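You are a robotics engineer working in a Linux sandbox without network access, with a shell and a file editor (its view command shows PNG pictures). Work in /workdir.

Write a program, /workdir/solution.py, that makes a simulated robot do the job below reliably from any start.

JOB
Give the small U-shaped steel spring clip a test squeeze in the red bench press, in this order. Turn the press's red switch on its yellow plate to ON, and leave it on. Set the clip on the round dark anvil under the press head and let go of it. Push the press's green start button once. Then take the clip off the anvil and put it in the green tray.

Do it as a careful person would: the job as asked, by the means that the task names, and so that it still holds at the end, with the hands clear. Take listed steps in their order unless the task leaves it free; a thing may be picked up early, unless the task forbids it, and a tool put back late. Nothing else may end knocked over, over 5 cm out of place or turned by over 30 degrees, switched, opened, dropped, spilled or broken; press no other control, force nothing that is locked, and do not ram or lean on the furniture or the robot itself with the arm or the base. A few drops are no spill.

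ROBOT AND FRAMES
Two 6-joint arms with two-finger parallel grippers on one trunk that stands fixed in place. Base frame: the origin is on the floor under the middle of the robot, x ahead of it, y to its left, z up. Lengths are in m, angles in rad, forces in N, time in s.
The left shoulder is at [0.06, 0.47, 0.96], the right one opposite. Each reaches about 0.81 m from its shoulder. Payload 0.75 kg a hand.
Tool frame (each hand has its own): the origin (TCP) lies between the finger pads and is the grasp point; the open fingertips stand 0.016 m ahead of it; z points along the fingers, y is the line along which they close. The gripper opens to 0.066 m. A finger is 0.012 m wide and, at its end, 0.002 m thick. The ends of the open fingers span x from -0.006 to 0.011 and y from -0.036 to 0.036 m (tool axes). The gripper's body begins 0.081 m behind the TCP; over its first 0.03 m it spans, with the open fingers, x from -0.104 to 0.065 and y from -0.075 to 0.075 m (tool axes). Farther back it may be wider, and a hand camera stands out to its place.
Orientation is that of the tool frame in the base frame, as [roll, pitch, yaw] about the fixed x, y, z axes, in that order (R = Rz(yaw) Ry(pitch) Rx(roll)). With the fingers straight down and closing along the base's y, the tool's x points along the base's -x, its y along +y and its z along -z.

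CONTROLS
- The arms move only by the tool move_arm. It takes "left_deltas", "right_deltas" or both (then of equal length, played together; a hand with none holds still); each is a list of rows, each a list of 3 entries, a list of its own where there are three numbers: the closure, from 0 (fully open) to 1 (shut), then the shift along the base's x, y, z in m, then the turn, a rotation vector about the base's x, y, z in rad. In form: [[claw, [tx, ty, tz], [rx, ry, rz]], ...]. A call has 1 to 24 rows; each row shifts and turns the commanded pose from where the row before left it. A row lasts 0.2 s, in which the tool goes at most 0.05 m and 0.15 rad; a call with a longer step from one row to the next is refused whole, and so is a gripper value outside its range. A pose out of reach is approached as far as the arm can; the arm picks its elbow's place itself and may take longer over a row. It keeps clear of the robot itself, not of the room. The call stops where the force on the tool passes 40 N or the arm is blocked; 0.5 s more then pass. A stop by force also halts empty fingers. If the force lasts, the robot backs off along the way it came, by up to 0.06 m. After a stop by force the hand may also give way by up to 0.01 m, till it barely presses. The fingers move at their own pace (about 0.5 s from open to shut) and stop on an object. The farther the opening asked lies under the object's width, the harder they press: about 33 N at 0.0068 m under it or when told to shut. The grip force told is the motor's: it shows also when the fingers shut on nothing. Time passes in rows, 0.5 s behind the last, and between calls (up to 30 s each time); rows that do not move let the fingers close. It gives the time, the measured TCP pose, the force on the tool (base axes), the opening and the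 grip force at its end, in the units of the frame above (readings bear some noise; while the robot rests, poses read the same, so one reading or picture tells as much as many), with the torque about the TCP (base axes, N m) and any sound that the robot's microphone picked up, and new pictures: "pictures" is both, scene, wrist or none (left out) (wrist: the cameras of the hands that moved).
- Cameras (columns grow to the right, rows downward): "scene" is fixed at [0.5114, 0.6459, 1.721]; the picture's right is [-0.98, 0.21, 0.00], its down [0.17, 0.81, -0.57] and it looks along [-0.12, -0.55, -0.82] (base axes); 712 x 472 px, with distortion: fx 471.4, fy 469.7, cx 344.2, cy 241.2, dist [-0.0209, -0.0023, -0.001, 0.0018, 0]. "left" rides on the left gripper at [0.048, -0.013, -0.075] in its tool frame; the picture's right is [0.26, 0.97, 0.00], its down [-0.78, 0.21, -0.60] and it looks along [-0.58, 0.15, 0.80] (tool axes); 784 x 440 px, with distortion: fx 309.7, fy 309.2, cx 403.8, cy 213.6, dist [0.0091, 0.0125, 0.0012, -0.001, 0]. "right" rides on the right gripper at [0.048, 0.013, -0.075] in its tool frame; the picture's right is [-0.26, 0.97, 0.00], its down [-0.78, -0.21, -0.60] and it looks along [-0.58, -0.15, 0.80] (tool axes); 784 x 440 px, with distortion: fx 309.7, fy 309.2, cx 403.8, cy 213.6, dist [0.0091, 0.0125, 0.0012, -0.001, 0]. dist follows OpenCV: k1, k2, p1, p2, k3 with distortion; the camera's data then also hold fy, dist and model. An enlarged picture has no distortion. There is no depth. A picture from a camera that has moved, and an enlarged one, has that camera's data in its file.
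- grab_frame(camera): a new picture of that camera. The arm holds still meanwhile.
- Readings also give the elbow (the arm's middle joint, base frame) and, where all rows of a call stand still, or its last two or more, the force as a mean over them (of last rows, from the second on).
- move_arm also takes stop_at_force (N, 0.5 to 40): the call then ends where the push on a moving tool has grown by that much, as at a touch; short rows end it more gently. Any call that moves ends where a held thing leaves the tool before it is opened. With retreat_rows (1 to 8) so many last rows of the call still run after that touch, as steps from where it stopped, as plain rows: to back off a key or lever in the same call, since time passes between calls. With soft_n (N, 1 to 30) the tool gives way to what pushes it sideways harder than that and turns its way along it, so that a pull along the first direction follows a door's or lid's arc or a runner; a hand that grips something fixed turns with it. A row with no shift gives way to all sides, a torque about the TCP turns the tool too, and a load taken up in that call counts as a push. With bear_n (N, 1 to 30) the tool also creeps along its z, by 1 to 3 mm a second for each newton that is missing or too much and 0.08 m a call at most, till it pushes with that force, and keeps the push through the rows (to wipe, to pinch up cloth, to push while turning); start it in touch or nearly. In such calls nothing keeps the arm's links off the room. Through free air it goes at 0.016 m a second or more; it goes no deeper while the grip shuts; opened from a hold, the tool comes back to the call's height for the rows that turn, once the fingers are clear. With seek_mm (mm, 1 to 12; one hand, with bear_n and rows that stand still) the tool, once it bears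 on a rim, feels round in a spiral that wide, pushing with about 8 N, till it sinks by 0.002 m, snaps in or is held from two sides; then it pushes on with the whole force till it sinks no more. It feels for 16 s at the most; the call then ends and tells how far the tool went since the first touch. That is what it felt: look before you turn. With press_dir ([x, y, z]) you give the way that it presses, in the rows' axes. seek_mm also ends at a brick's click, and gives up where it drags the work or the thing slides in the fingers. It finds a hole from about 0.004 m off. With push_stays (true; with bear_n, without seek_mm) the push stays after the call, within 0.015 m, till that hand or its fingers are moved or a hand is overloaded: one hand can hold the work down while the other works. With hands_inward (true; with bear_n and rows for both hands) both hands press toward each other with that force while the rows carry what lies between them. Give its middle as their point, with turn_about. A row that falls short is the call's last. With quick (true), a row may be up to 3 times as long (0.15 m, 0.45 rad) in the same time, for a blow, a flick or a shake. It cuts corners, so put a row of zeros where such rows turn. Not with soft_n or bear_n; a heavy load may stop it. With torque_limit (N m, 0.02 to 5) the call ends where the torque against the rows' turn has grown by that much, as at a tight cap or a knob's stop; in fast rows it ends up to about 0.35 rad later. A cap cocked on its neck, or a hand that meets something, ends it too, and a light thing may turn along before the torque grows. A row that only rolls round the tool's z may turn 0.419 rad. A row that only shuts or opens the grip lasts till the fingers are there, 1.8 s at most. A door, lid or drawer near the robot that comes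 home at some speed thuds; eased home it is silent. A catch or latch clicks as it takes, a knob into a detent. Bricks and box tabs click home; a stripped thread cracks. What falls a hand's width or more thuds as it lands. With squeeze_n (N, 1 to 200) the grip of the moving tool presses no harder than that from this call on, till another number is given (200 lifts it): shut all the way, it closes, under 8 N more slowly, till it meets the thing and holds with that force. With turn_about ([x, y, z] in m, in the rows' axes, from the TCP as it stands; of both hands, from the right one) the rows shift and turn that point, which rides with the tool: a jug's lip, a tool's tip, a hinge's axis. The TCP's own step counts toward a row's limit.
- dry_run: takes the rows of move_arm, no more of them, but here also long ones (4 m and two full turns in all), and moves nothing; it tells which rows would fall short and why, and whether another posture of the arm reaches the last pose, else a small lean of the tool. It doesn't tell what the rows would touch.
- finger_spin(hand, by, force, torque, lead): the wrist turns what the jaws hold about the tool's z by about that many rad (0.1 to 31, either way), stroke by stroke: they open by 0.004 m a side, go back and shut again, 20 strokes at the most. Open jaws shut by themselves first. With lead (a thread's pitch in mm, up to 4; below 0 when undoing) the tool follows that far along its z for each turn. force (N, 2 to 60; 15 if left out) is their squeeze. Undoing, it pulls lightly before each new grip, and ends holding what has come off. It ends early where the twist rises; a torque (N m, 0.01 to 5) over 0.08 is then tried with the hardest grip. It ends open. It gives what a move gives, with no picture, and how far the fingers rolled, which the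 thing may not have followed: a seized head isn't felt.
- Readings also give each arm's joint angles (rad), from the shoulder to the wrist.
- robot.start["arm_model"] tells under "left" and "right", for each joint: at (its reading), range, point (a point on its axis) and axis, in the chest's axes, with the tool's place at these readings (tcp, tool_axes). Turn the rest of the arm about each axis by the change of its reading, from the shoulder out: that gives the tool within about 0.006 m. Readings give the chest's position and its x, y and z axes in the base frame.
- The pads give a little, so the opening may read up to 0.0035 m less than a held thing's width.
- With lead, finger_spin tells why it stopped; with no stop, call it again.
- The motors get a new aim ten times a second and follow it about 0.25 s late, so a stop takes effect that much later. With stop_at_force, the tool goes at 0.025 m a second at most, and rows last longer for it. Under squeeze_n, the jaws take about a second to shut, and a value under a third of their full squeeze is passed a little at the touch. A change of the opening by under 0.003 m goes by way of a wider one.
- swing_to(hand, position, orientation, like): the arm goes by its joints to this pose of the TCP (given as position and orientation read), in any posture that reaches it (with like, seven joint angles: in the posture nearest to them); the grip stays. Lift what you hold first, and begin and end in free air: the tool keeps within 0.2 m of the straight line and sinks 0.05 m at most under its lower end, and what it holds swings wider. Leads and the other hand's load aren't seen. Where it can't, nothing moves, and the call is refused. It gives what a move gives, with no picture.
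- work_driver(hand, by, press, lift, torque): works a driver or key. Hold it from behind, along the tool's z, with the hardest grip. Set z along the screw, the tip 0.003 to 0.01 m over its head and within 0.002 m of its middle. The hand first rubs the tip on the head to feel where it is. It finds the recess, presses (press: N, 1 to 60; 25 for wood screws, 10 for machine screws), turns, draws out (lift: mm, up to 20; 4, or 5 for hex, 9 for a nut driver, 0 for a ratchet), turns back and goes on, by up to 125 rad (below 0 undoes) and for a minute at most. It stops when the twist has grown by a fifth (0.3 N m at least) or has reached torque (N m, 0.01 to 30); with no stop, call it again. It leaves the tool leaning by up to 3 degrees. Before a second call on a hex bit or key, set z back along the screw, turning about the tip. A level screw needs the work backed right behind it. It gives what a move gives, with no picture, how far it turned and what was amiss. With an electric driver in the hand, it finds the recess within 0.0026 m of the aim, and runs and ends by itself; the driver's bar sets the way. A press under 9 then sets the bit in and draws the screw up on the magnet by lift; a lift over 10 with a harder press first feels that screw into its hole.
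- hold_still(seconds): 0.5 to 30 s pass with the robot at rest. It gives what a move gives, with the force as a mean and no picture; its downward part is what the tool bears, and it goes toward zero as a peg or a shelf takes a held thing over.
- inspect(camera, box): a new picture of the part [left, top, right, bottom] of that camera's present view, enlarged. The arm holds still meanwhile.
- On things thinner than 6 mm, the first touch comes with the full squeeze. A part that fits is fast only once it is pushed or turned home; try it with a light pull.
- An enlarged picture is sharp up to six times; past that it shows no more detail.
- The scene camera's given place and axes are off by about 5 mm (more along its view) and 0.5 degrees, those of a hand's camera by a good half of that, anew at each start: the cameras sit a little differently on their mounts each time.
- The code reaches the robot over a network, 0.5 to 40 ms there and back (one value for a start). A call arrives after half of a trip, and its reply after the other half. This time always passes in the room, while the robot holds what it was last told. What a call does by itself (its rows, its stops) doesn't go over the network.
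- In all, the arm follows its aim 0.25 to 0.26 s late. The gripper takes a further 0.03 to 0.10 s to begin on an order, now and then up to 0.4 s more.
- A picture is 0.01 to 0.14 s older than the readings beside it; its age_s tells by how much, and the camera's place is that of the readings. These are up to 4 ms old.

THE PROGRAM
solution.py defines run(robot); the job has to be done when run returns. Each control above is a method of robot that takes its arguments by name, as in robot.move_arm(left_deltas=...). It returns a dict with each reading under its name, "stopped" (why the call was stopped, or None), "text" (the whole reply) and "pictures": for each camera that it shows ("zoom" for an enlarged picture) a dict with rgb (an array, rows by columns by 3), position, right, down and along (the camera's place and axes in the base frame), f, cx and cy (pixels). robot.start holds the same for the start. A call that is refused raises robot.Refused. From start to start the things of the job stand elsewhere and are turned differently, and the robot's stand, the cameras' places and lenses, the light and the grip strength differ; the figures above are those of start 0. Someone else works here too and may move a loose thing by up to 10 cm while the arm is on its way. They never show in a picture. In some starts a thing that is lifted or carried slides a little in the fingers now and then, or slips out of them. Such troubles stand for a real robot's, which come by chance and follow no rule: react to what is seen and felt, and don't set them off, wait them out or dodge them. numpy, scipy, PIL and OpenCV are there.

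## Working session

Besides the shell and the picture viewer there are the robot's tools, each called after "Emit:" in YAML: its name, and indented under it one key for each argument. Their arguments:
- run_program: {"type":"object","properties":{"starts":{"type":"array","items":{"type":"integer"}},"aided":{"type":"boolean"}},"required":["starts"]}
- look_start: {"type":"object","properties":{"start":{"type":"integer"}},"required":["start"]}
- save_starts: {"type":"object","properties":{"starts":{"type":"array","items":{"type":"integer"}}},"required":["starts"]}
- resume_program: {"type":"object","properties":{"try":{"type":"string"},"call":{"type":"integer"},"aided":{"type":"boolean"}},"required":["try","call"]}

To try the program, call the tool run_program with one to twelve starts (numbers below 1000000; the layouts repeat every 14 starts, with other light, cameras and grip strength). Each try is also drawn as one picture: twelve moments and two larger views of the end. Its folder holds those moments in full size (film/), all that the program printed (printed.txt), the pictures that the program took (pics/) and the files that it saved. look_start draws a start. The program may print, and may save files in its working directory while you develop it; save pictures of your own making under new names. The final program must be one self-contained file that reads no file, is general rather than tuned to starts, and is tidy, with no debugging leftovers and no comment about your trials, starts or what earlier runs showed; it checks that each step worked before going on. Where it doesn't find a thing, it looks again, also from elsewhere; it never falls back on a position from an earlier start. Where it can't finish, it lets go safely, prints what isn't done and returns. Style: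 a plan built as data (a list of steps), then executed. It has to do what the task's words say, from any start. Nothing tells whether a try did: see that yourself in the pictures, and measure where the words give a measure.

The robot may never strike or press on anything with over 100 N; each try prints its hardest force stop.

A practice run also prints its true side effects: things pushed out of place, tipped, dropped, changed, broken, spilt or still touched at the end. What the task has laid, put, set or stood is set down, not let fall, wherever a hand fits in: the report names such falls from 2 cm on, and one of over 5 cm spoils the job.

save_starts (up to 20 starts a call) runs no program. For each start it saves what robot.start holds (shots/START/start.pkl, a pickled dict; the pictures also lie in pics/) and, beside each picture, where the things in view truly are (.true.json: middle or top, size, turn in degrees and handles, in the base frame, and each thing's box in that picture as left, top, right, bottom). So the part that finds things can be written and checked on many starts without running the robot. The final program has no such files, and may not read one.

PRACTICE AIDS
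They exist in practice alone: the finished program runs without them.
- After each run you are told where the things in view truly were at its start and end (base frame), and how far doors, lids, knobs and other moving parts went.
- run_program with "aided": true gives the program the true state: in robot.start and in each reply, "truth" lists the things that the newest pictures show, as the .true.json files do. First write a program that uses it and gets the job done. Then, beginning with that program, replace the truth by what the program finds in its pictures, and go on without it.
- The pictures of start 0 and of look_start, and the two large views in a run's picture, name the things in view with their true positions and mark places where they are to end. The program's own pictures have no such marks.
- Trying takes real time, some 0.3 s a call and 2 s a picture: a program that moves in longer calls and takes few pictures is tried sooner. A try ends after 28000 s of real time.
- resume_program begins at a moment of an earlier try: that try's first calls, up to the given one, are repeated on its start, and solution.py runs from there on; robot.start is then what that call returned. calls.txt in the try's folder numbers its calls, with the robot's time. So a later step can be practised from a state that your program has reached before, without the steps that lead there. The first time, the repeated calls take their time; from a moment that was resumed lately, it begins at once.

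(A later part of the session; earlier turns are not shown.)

```bash
cd /workdir; ls; ls parts dev runs; cat parts/1_shapes.py
```

```text
__pycache__
dev
parts
pics
runs
shots
solution.py
start0
dev:
__pycache__
ba.py
build.sh
cal.pkl
core.py
fit1.py
fit2.py
fit3.py
fit4.py
k.py
mont.py
shape.py
v.py
x.py

parts:
1_shapes.py
2_arm.py
3_view.py

runs:
002_start15
003_start16
003_start18
003_start8
004_start0
005_start16
005_start2
005_start9
006_start3
"""Test-squeeze a U-shaped spring clip in a bench press, then put it in the tray.

The press, the tray and the clip are found by fitting their shapes to camera pictures.
The same fits tell how far each arm's true joint angles lie from their readings.
Grips and paths are chosen against a model of the cell, and each step is checked.
"""
import itertools
from collections import namedtuple

import cv2
import numpy as np
from numpy.linalg import inv, norm
from scipy.spatial import ConvexHull
from scipy.spatial.transform import Rotation


class Trouble(Exception):
    """An attempt did not work; it may be made again."""


class GiveUp(Exception):
    """A step cannot be finished."""


# ---------------------------------------------------------------- poses and solids

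X, Y, Z = range(3)
deg = np.radians


def pose(rotation=np.eye(3), position=(0, 0, 0)):
    """Homogeneous transform; both arguments may be stacks."""
    rotation, position = np.asarray(rotation), np.asarray(position)
    out = np.zeros(np.broadcast_shapes(rotation.shape[:-2], position.shape[:-1]) + (4, 4))
    out[..., :3, :3], out[..., :3, 3], out[..., 3, 3] = rotation, position, 1
    return out


def shift(x=0.0, y=0.0, z=0.0):
    return pose(position=np.stack(np.broadcast_arrays(x, y, z), -1))


def turn(axis, angle):
    i, j = (axis + 1) % 3, (axis + 2) % 3
    out = np.tile(np.eye(4), np.shape(angle) + (1, 1))
    out[..., i, i] = out[..., j, j] = np.cos(angle)
    out[..., j, i], out[..., i, j] = np.sin(angle), -np.sin(angle)
    return out


def twist(v):
    """Transform from a shift and a rotation vector."""
    return pose(cv2.Rodrigues(np.asarray(v[3:6], float))[0], v[:3])


def difference(a, b):
    """Shift and rotation vector, in base axes, that lead from pose a to pose b."""
    rotation = b[..., :3, :3] @ np.swapaxes(a[..., :3, :3], -1, -2)
    return b[..., :3, 3] - a[..., :3, 3], Rotation.from_matrix(rotation).as_rotvec()


def pointing(heading, dip, roll=0.0):
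    """Tool orientation with the fingers on a heading, dipped below the level."""
    return turn(Z, heading) @ turn(Y, np.pi / 2 + np.asarray(dip)) @ turn(Z, roll)


def apply(transform, points):
    return np.asarray(points) @ np.swapaxes(transform[..., :3, :3], -1, -2) + transform[..., None, :3, 3]


def unit(v):
    return v / (norm(v, axis=-1, keepdims=True) + 1e-12)


def grid(*axes):
    """All combinations of the values given, as one flat array for each axis."""
    return [a.ravel() for a in np.meshgrid(*axes, indexing="ij")]


def box(low, high, bevel=0.0):
    middle, half = np.add(low, high) / 2, np.abs(np.subtract(high, low)) / 2
    signs = np.array(list(itertools.product((-1, 1), repeat=3)))
    if not bevel:
        return middle + signs * half
    return np.vstack([middle + signs * (half - bevel * (1 - e)) for e in np.eye(3)])


def lathe(origin, axis, *rings, sides=24):
    """Points of a round body, from (height, radius) rings about an axis."""
    a = np.arange(sides) * 2 * np.pi / sides
    return origin + np.vstack([np.roll(np.c_[np.full(sides, h), r * np.cos(a), r * np.sin(a)], axis, 1)
                               for h, r in rings])


def prism(corners, y0, y1):
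    return np.array([(x, y, z) for x, z in corners for y in (y0, y1)])


def beads(edges, gap):
    """Points along line segments, and the number of the segment that each lies on."""
    counts = np.ceil(norm(edges[:, 1] - edges[:, 0], axis=1) / gap).astype(int)
    index = np.repeat(np.arange(len(edges)), counts)
    t = np.concatenate([(np.arange(n) + 0.5) / max(n, 1) for n in counts])[:, None]
    return edges[index, 0] * (1 - t) + edges[index, 1] * t, index


GREY, RED, YELLOW, GREEN, UNSURE = range(5)
CHROMA = np.array([(0, 0), (1, 0.05), (0.3, 1.2), (-0.9, 0.6), (0, 0)])     # red - green, green - blue


class Solid:
    """A convex body of one colour."""

    def __init__(self, points, colour=GREY):
        self.points, self.colour = np.asarray(points, float), colour
        hull = ConvexHull(self.points)
        eq = hull.equations
        self.planes = eq[np.unique(eq.round(6) + 0.0, axis=0, return_index=True)[1]]
        creases = np.array([(i, j, *(set(hull.simplices[i]) & set(hull.simplices[j])))
                            for i, others in enumerate(hull.neighbors) for j in others
                            if i < j and eq[i, :3] @ eq[j, :3] < 0.9999])
        self.faces, self.edges = eq[creases[:, :2]], self.points[creases[:, 2:]]
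        self.low, self.high = self.points.min(0), self.points.max(0)

    def distance(self, points):
        """Signed distance to the bounding box."""
        d = np.abs(points - np.float32((self.low + self.high) / 2)) - np.float32((self.high - self.low) / 2)
        x, y, z = d[..., 0], d[..., 1], d[..., 2]
        outside = np.sqrt(np.maximum(x, 0) ** 2 + np.maximum(y, 0) ** 2 + np.maximum(z, 0) ** 2)
        return outside + np.minimum(np.maximum(np.maximum(x, y), z), 0)


def first_hit(solids, eye, rays):
    """For each ray: how many ray lengths away it first meets a solid, and which (-1: none)."""
    depth, index = np.full(len(rays), np.inf), np.full(len(rays), -1)
    for i, solid in enumerate(solids):
        slope = rays @ solid.planes[:, :3].T + 1e-15
        t = -(solid.planes[:, :3] @ eye + solid.planes[:, 3]) / slope
        enter, leave = np.where(slope < 0, t, 0).max(1), np.where(slope > 0, t, np.inf).min(1)
        hit = (enter < leave) & (enter < depth)
        depth[hit], index[hit] = enter[hit], i
    return depth, index


# ---------------------------------------------------------------- shapes of the things

# The press's frame lies on the middle of the anvil's top, with x from its front to its column.
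BENCH, DECK, ANVIL_RADIUS = -0.1, -0.02, 0.04
SWITCH = np.array([-0.132, 0.065, -0.06])       # middle of the bar's front
SWITCH_ON = deg(45)                             # the bar's angle from upright, clockwise
BUTTON = np.array([-0.112, -0.005, -0.067])     # middle of its face
COUNTER = np.array([-0.104, -0.07, -0.058])
PRESS_BODY = Solid(box((-0.1005, -0.11, BENCH), (0.26, 0.11, -0.0195), 0.0085), RED)
PRESS_FRAME = [
    PRESS_BODY,
    Solid(box((-0.079, -0.132, BENCH), (0.261, 0.132, -0.097)), RED),                       # foot
    Solid(box((0.13, -0.04, DECK), (0.251, 0.04, 0.231), 0.01), RED),                       # column
    Solid(box((-0.04, -0.04, 0.14), (0.14, 0.04, 0.231), 0.01), RED),                       # head
    Solid(lathe(0, Z, (0.231, 0.055), (0.37, 0.055))),                                      # cylinder
    Solid(lathe(0, Z, (DECK, 0.0397), (-0.001, 0.0397), (0, 0.0387), sides=40)),            # anvil
    Solid(box((-0.1014, 0.0253, -0.099), (-0.0995, 0.1047, -0.021)), YELLOW),               # plate
    Solid(lathe(BUTTON, X, (0.008, 0.0125), (0.012, 0.0125), sides=16)),                    # bezel
    Solid(box(COUNTER - (0, 0.031, 0.0145), COUNTER + (0.004, 0.031, 0.0145)))]
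RAM = Solid(lathe(0, Z, (0.0558, 0.005), (0.0688, 0.011), (0.14, 0.011), sides=16))
KNOB = Solid(lathe(SWITCH, X, (0.0235, 0.018), (0.0306, 0.018)), RED)
BAR = Solid(lathe(SWITCH, X, (0, 0.0185), (0.0235, 0.0185)), UNSURE)                        # all it sweeps
CAP = Solid(lathe(BUTTON, X, (0, 0.0096), (0.001, 0.0106), (0.008, 0.0106), sides=16), GREEN)
PRESS = PRESS_FRAME + [RAM, KNOB, BAR, CAP]

# The tray's frame lies under the middle of its floor.
TRAY_HALF, TRAY_WALL, TRAY_FLOOR = np.array([0.15, 0.1, 0.07]), 0.008, 0.004
TRAY = [Solid(box(TRAY_HALF * (-1, -1, 0), TRAY_HALF), GREEN)]
TRAY_WALLS = [Solid(box(TRAY_HALF * (s, s, 0), (s * TRAY_HALF[0] - s * dx, s * TRAY_HALF[1] - s * dy, TRAY_HALF[2])))
              for s in (1, -1) for dx, dy in ((TRAY_WALL, 2 * TRAY_HALF[1]), (2 * TRAY_HALF[0], TRAY_WALL))]

# The clip's frame lies in its middle, with y from leg to leg and z toward its open end.
CLIP_HALF, SHEET = np.array([0.009, 0.022, 0.021]), 0.002
CLIP_BOX = Solid(box(-CLIP_HALF, CLIP_HALF), UNSURE)
CLIP_SHEETS = np.array([(-CLIP_HALF, CLIP_HALF * (1, 1, -1) + (0, 0, SHEET)),
                        (-CLIP_HALF, CLIP_HALF * (1, -1, 1) + (0, SHEET, 0)),
                        (CLIP_HALF * (-1, 1, -1) - (0, SHEET, 0), CLIP_HALF)])
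UPRIGHT, FLAT, ON_LEG, INVERTED = range(4)
RESTS = np.array([shift(z=CLIP_HALF[Z]), shift(z=CLIP_HALF[X]) @ turn(Y, deg(90)),
                  shift(z=CLIP_HALF[Y]) @ turn(X, deg(90)), shift(z=CLIP_HALF[Z]) @ turn(X, deg(180))])


def clip_edges():
    a, b, c = CLIP_HALF
    side = [(b - SHEET, SHEET - c), (b - SHEET, c), (b, c), (b, -c)]
    profile = side + [(-y, z) for y, z in side[::-1]]
    rims = [((x, *p), (x, *q)) for x in (a, -a) for p, q in zip(profile, np.roll(profile, 1, 0))]
    return np.array(rims + [((a, *p), (-a, *p)) for p in profile])


CLIP_EDGES = clip_edges()

# The hand, in its tool frame. A finger is given as it lies when the grip is shut.
OPEN = 0.066
FINGERTIP = np.array([0.003, 0, 0.0167])
FINGER_END = np.vstack([prism([(-0.002, 0.0167), (0.008, 0.0167)], 0, 0.0018),
                        prism([(-0.0165, -0.025)], 0.004, 0.016), prism([(0.0165, -0.025)], 0.004, 0.02)])
FINGER = np.vstack([FINGER_END[:4], box((-0.027, 0.005, -0.04), (0.03, 0.025, -0.053)),
                    box((-0.018, 0.01, -0.08), (0.018, 0.03, -0.081))])
HAND_PARTS = [box((-0.022, -0.076, -0.081), (0.022, 0.076, -0.108)),
              prism([(0.04, -0.08), (0.055, -0.07), (0.065, -0.083), (0.049, -0.093)], -0.024, 0.024),
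              prism([(-0.106, -0.099), (-0.116, -0.122), (-0.073, -0.14), (-0.059, -0.118)], -0.025, 0.025),
              box((-0.07, -0.015, -0.113), (0.035, 0.015, -0.14))]


def skin(parts):
    """Points on the corners and along the edges of convex parts."""
    return np.vstack([np.vstack([p, beads(Solid(p).edges, 0.014)[0]]) for p in parts])


HAND_SKIN, FINGER_SKIN, CLIP_SKIN = skin(HAND_PARTS), skin([FINGER]), skin([CLIP_BOX.points])


def both_fingers(finger, opening):
    return [(finger + (0, opening / 2, 0)) * (1, side, 1) for side in (1, -1)]
```

```bash
cd /workdir; cat parts/2_arm.py; cat parts/3_view.py; cat dev/build.sh
```

```text
# ---------------------------------------------------------------- the arms

JOINTS = [0, 1, 3, 4, 5, 6]                     # the third of the seven is fixed
PLAY = deg([0.2, 1.1, 0.55, 0.4, 0.4, 0.4])     # how far friction lets a joint trail its command
ROW_SHIFT, ROW_TURN, MAX_ROWS = 0.048, 0.14, 24
FAST, STEADY, SLOW = 0.04, 0.02, 0.008          # metres a row


class Arm:
    """Kinematics of one arm, and moves that make up for its joints' friction.

    Joint angles are the true ones: the readings plus the errors in the belief."""

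    def __init__(self, robot, side, belief):
        self.robot, self.side, self.belief = robot, side, belief
        model = robot.start["arm_model"][side]
        points = np.add(model["point"], robot.start["chest position"])
        self.shoulder, self.sense = points[1], np.sign(model["axis"][0][2])
        upper = points[3] - points[1]
        self.upper, self.fore = norm(upper), norm(points[5] - points[3])
        self.hand = norm(np.subtract(model["tcp"], model["point"][5]))
        yaw = self.sense * model["at"][0]
        self.lean = np.arctan2(upper @ (np.cos(yaw), np.sin(yaw), 0), upper[2]) - model["at"][1]
        self.low, self.high = np.array(model["range"])[JOINTS].T
        self.note(robot.start)
        self.command = self.reading                 # the joint angles last asked for
        self.droop = np.zeros(6)                    # where a joint would rest, seen from its command
        self.closure = 0.0
        self.held = None                            # pose of the clip in the tool frame

    def note(self, reply):
        side = self.side
        rotation = Rotation.from_euler("xyz", reply[side + "_orientation"]).as_matrix()
        self.reading = self.solve(pose(rotation, reply[side + "_position"]))
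        told = np.array(reply[side + "_joint angles"])[JOINTS]
        if not np.abs(self.reading - told).max() < 0.02:
            self.reading = told
        self.opening = reply[side + "_gripper_width"]

    @property
    def joints(self):
        return self.reading + self.belief[self.side]

    @property
    def tool(self):
        return self.forward(self.joints)

    def links(self, q):
        """Elbow and wrist points."""
        yaw = self.sense * q[..., 0]

        def link(pitch):
            return np.stack([np.sin(pitch) * np.cos(yaw), np.sin(pitch) * np.sin(yaw), np.cos(pitch)], -1)
        elbow = self.shoulder + self.upper * link(q[..., 1] + self.lean)
        return elbow, elbow + self.fore * link(q[..., 1] + q[..., 2])

    def forward(self, q):
        s = self.sense
        return (pose(position=self.links(q)[1]) @ turn(Z, s * q[..., 0]) @ turn(Y, q[..., 1] + q[..., 2])
                @ turn(Z, s * q[..., 3]) @ turn(Y, q[..., 4]) @ turn(Z, s * q[..., 5]) @ shift(z=self.hand))

    def solve(self, tool):
        """Joint angles with the elbow up and the wrist bent forward; NaN where out of reach."""
        wrist = tool[..., :3, 3] - self.hand * tool[..., :3, 2] - self.shoulder
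        yaw, span = np.arctan2(wrist[..., 1], wrist[..., 0]), norm(wrist, axis=-1)
        with np.errstate(invalid="ignore"):
            bend = np.arccos((span ** 2 - self.upper ** 2 - self.fore ** 2) / (2 * self.upper * self.fore))
        pitch = np.arccos(wrist[..., 2] / span) - np.arctan2(self.fore * np.sin(bend),
                                                             self.upper + self.fore * np.cos(bend))
        rest = turn(Y, -pitch - bend) @ turn(Z, -yaw) @ tool
        return np.stack([self.sense * yaw, pitch - self.lean, bend + self.lean,
                         self.sense * np.arctan2(rest[..., 1, 2], rest[..., 0, 2]),
                         np.arccos(np.clip(rest[..., 2, 2], -1, 1)),
                         self.sense * np.arctan2(rest[..., 2, 1], -rest[..., 2, 0])], -1)

    def strain(self, q):
        """Cost of a posture: it grows near joint limits, a straight elbow and a straight wrist."""
        room = np.stack([np.minimum(q - self.low, self.high - q).min(-1) - 0.13,
                         q[..., 2] - self.lean - 0.28, q[..., 4] - 0.22, 1.75 - np.abs(q[..., 0])], -1)
        cost = (np.maximum(1 - room / (0.3, 0.5, 0.35, 0.1), 0) ** 2).sum(-1)
        return np.where((room > 0).all(-1), cost, np.inf)

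    def line(self, goal, start=None):
        """Postures that take the tool straight to a pose."""
        start = self.tool if start is None else start
        move, spin = difference(start, goal)
        t = np.linspace(0, 1, int(max(norm(move) / 0.01, norm(spin) / 0.05)) + 2)[1:, None]
        rotations = Rotation.from_rotvec(t * spin).as_matrix() @ start[:3, :3]
        return self.solve(pose(rotations, start[:3, 3] + t * move))

    def paced(self, path, pace):
        """A path of postures cut into rows, easing in and out."""
        path = np.vstack([np.linspace(a, b, 12, endpoint=False) for a, b in zip(path, path[1:])] + [path[-1]])
        tools = self.forward(path)
        move, spin = difference(tools[:-1], tools[1:])
        effort = np.maximum(norm(move, axis=1), np.abs(np.diff(path, axis=0)).max(1) * 0.25) / pace
        rows = np.r_[0, np.cumsum(np.maximum(effort, norm(spin, axis=1) * 0.3 / pace) + 1e-9)]
        t = np.linspace(0, 1, int(rows[-1] * 1.2) + 2)[1:]
        t = t - 0.1 * np.sin(2 * np.pi * t) / np.pi
        return np.stack([np.interp(t * rows[-1], rows, column) for column in path.T], -1)

    def follow(self, path, pace, touching=False):
        """Go through postures. Each joint is led by its play; its droop is learnt in free air."""
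        path = np.atleast_2d(path)
        if not np.isfinite(path).all():
            raise Trouble("a pose is out of reach")
        aims = self.paced(np.vstack([self.joints, path]), pace) - self.belief[self.side]
        lead = np.clip((self.command + self.droop - self.reading) / PLAY, -1, 1)
        commands = []
        for aim, step in zip(aims, np.diff(aims, axis=0, prepend=[self.reading])):
            lead = np.clip(lead + step / (0.12 * PLAY), -1, 1)
            commands.append(aim - self.droop + lead * PLAY)
        self.send(commands)
        if not touching:
            lag = self.reading - self.command
            self.droop = np.where(np.abs(lead) > 0.99, lag + lead * PLAY, np.clip(self.droop, lag - PLAY, lag + PLAY))
            self.droop = np.clip(self.droop, -0.12, 0.12)
        if norm(difference(self.tool, self.forward(path[-1]))[0]) > 0.05:
            raise Trouble("the arm did not get there")

    def send(self, commands):
        rows, last = [], self.command
        for command in commands:
            move, spin = difference(self.forward(last), self.forward(command))
            count = int(max(norm(move) / ROW_SHIFT, norm(spin) / ROW_TURN)) + 1
            rows += [[self.closure, (move / count).tolist(), (spin / count).tolist()]] * count
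            last = command
        self.command = last
        for chunk in np.array_split(np.arange(len(rows)), -(-len(rows) // MAX_ROWS)):
            reply = self.robot.move_arm(**{self.side + "_deltas": [rows[i] for i in chunk]})
            self.note(reply)
            if reply["stopped"]:
                self.command, self.droop = self.reading, np.zeros(6)
                raise Trouble(f"the {self.side} arm was stopped: {reply['stopped']}")

    def settle(self, goal, tolerance=0.0015):
        """Correct what is left between the tool and a pose."""
        for _ in range(5):
            move, spin = difference(self.tool, goal)
            if norm(move) < tolerance and norm(spin) < 12 * tolerance:
                break
            self.follow(self.solve(goal), SLOW)

    def reach(self, goal, pace=SLOW, tolerance=0.0015):
        self.follow(self.line(goal), pace)
        self.settle(goal, tolerance)

    def grip(self, opening):
        self.closure = float(np.clip(1 - opening / OPEN, 0, 1))
        self.send([self.command] * 4)


# ---------------------------------------------------------------- pictures and fits

class View:
    """An undistorted picture with its camera. Transforms given to it lead into the camera's frame."""

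    def __init__(self, picture):
        self.focus = np.array([picture["f"], picture.get("fy", picture["f"])])
        self.centre = np.array([picture["cx"], picture["cy"]])
        self.rgb = np.ascontiguousarray(picture["rgb"])
        self.size = np.array(self.rgb.shape[1::-1])
        if picture.get("dist") is not None:
            matrix = np.vstack([np.c_[np.diag(self.focus), self.centre], (0, 0, 1)])
            maps = cv2.initUndistortRectifyMap(matrix, np.asarray(picture["dist"], float), None, matrix,
                                               tuple(self.size.tolist()), cv2.CV_32FC1)
            self.rgb = cv2.remap(self.rgb, *maps, cv2.INTER_CUBIC, borderMode=cv2.BORDER_REPLICATE)
        axes = np.array([picture["right"], picture["down"], picture["along"]]).T
        self.told = pose(Rotation.from_matrix(axes).as_matrix(), picture["position"])
        self.smooth = cv2.GaussianBlur(self.rgb.astype(np.float32), (0, 0), 0.8)
        self.grey, self.chroma = self.smooth.mean(2), -np.diff(self.smooth, axis=2)
        warm, yellowish = np.moveaxis(self.chroma / (self.grey[..., None] + 15), 2, 0)
        self.colours = np.select([warm < -0.3, yellowish > 0.6, warm > 0.35], [GREEN, YELLOW, RED], GREY)
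        self.hidden = np.zeros(self.grey.shape, np.uint8)

    def pixels(self, points):
        return points[..., :2] / np.maximum(points[..., 2:], 1e-3) * self.focus + self.centre

    def rays(self, pixels):
        return np.concatenate([(pixels - self.centre) / self.focus, np.ones_like(pixels[..., :1])], -1)

    def at(self, image, pixels):
        """The nearest pixels' values."""
        index = np.clip(np.rint(pixels), 0, self.size - 1).astype(int)
        return image[index[..., 1], index[..., 0]]

    def sample(self, image, pixels):
        """Interpolated values on a two-dimensional array of pixels."""
        return cv2.remap(image, np.clip(pixels, -9, 9999).astype(np.float32), None, cv2.INTER_LINEAR,
                         borderMode=cv2.BORDER_REPLICATE)

    def shows(self, pixels):
        return ((pixels > 2) & (pixels < self.size - 3)).all(-1) & (self.at(self.hidden, pixels) == 0)

    def hide(self, points, margin):
        """Leave a convex body, and a margin of pixels round it, out of all fits."""
        points = points[points[:, 2] > 0.004]
        if len(points) > 2:
            hull = cv2.convexHull(np.clip(self.pixels(points), -9999, 9999).astype(np.int32))
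            cv2.fillConvexPoly(self.hidden, hull, 1)
            cv2.polylines(self.hidden, [hull], True, 1, 2 * margin)

    def normals(self, transform, points, directions):
        """Pixels of points on lines, and the lines' normals in the picture."""
        pixels = self.pixels(apply(transform, points))
        along = self.pixels(apply(transform, points + 1e-4 * directions)) - pixels
        return pixels, unit(along[..., ::-1] * (1, -1))


def strongest(view, pixels, normals, reach, response, least):
    """Where a response peaks within reach along each normal, and whether it clearly does."""
    steps = np.arange(-reach - 1, reach + 2)
    track = pixels[:, None] + steps[:, None] * normals[:, None]
    value = response(track)
    peaks = (value[:, 1:-1] >= value[:, :-2]) & (value[:, 1:-1] > value[:, 2:]) & view.shows(track[:, 1:-1])
    best = (value[:, 1:-1] * peaks * np.exp(-0.5 * (steps[1:-1] / reach) ** 2)).argmax(1)
    rows = np.arange(len(best))
    a, b, c = (value[rows, best + k] for k in range(3))
    offset = steps[best + 1] + np.clip(0.5 * (a - c) / np.minimum(a - 2 * b + c, -1e-6), -0.5, 0.5)
    return pixels + offset[:, None] * normals, peaks[rows, best] & (b > least)


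def silhouette(view, solids, transform):
    """Visible points where one colour of a model borders on another, with outward normals and both colours."""
    eye = inv(transform)[:3, 3]
    front = [s.faces[..., :3] @ eye + s.faces[..., 3] > 0 for s in solids]
    rims = [s.edges[f[:, 0] != f[:, 1]] for s, f in zip(solids, front)]
    owner, edges = np.repeat(np.arange(len(solids)), [len(r) for r in rims]), np.vstack(rims)
    points, index = beads(edges, 5 * norm(edges.mean(1) - eye, axis=1) / view.focus[0])
    seen = apply(transform, points)
    keep = (seen[:, 2] > 0.02) & view.shows(view.pixels(seen))
    points, owner, along = points[keep], owner[index[keep]], unit(edges[:, 1] - edges[:, 0])[index[keep]]
    rays = points - eye
    outward = np.sign((np.cross(along, rays) * (points - np.array([s.points.mean(0) for s in solids])[owner])).sum(1))
    along = along * outward[:, None]
    pixel = np.cross(along, rays) / norm(np.cross(along, unit(rays)), axis=1, keepdims=True) / view.focus[0]
    colours = np.array([s.colour for s in solids] + [GREY])
    deep, inner, outer, far = (first_hit(solids, eye, rays + k * pixel)[1] for k in (-2.5, -0.2, 0.3, 2.5))
    inside, outside = colours[deep], colours[far]
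    keep = (inner == owner) & (inside == colours[owner]) & (outside == colours[outer]) & (inside != outside)
    keep &= (inside != UNSURE) & (outside != UNSURE)
    return points[keep], *view.normals(transform, points[keep], along[keep]), inside[keep], outside[keep]


def colour_borders(view, solids):
    """Matcher that pairs a model's colour borders with those in the picture."""
    def match(transform, reach):
        points, pixels, normals, inside, outside = silhouette(view, solids, transform)
        if not len(points):
            return points, normals, pixels, np.zeros(0, bool)
        contrast = unit(CHROMA[inside] - CHROMA[outside])[:, None]

        def response(track):
            change = view.sample(view.chroma, track - normals[:, None]) - view.sample(view.chroma, track + normals[:, None])
            return (change * contrast).sum(2)
        return points, normals, *strongest(view, pixels, normals, reach, response, 10)
    return match


def finger_borders(view, opening):
    """Matcher for the dark ends of the fingers."""
    ends = [Solid(f, RED) for f in both_fingers(FINGER_END, opening)]

    def match(transform, reach):
        points, pixels, normals = silhouette(view, ends, transform)[:3]
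        keep = points[:, 2] > FINGER_END[:, 2].min() + 1e-4
        points, pixels, normals = points[keep], pixels[keep], normals[keep]

        def response(track):
            inner = view.sample(view.grey, track - normals[:, None])
            return (view.sample(view.grey, track + normals[:, None]) - inner) * (inner < 110)
        return points, normals, *strongest(view, pixels, normals, reach, response, 16)
    return match


def climb(score, steps, halvings):
    """Pattern search from zero for the highest score."""
    here = np.zeros(len(steps))
    best = score(here)
    for level in range(halvings + 1):
        for _ in range(12):
            start = best
            for move in np.vstack([np.diag(steps), -np.diag(steps)]) / 2 ** level:
                value = score(here + move)
                if value > best:
                    here, best = here + move, value
            if best == start:
                break
    return here, best


def overlay(view, solids, transform, moved, steps):
    """Move a model roughly onto its colours in the picture; gives the transform and the agreement."""
    rays = view.rays(np.stack(grid(*(np.arange(-60.0, n + 60, 8) for n in view.size)), -1))
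    colours = np.array([s.colour for s in solids] + [GREY])
    agreement = -np.inf
    for _ in range(3):
        back = inv(transform)
        depth, index = first_hit(solids, back[:3, 3], rays @ transform[:3, :3])
        if (index >= 0).sum() < 10:
            break
        points = apply(back, rays * np.where(index >= 0, depth, np.median(depth[index >= 0]))[:, None])
        keep = (colours[index] != UNSURE) & (np.min([s.distance(points) for s in solids], 0) < 0.12)
        points, expected = points[keep], colours[index[keep]]
        weight = (np.bincount(expected, minlength=UNSURE) + 40.0) ** -0.5 * np.isin(range(UNSURE), colours[:-1])
        weight[GREY] = 0

        def score(v):
            pixels = view.pixels(apply(moved(transform, v), points))
            seen = view.at(view.colours, pixels)
            return np.where(seen == expected, weight[seen], -0.7 * np.maximum(weight[seen], weight[expected])
                            )[view.shows(pixels)].sum() / (weight[expected].sum() + 1e-9)
        v, agreement = climb(score, np.array(steps), 4)
        transform = moved(transform, v)
    return transform, agreement


Fit = namedtuple("Fit", "mean cov share count")


class Belief:
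    """A joint Gaussian over named groups of unknowns."""

    def __init__(self, **sigmas):
        ends = np.cumsum([len(s) for s in sigmas.values()])
        self.slots = {name: slice(end - len(s), end) for (name, s), end in zip(sigmas.items(), ends)}
        self.mean, self.cov = np.zeros(ends[-1]), np.diag(np.concatenate(list(sigmas.values())) ** 2)

    def __getitem__(self, name):
        return self.mean[self.slots[name]]

    def widen(self, name, sigma):
        slot = self.slots[name]
        self.cov[slot, slot] += np.diag(np.square(sigma))

    def reset(self, name, mean, sigma):
        slot = self.slots[name]
        self.mean[slot], self.cov[slot], self.cov[:, slot] = mean, 0, 0
        self.widen(name, sigma)

    def adopt(self, fit):
        self.mean, self.cov = fit.mean, fit.cov

    def fit(self, view, place, match, reaches, guess=None):
        """The belief as it would be after fitting edges; place(belief) gives the model's transform."""
        prior, stiffness = self.mean, inv(self.cov)
        trial = object.__new__(Belief)
        trial.slots = self.slots

        def placed(mean):
            trial.mean = mean
            return place(trial)
        mean = prior.copy()
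        for reach in reaches:
            transform = placed(mean)
            points, normals, targets, found = match(transform if guess is None else guess, reach)
            if found.sum() < 8:
                return Fit(prior, self.cov, 0.0, len(points))

            def misses(transform):
                return ((view.pixels(apply(transform, points)) - targets) * normals).sum(-1)
            nudged = np.array([placed(mean + e) for e in 1e-5 * np.eye(len(mean))])
            slopes = (misses(nudged) - misses(transform)).T / 1e-5
            miss = misses(transform if guess is None else guess)
            for spread in (reach / 2, reach / 3, reach / 4, reach / 4):
                weight = found / (1 + (miss / max(spread, 0.7)) ** 2) ** 2 * min(0.3, 40 / found.sum())
                information = stiffness + slopes.T @ (weight[:, None] * slopes)
                mean = mean - np.linalg.solve(information, slopes.T @ (weight * misses(placed(mean)))
                                              + stiffness @ (mean - prior))
                miss = misses(placed(mean))
            guess = None
        return Fit(mean, inv(information), (found & (np.abs(miss) < 1.3)).mean(), len(points))


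#!/bin/bash
# build.sh [footer]: joins the parts into solution.py; core.py is the importable copy
cd /workdir; cat parts/[0-9]*.py > dev/core.py; cp dev/core.py solution.py
if [ -n "$1" ]; then cat dev/$1 >> solution.py; fi
python3 -m py_compile solution.py
```

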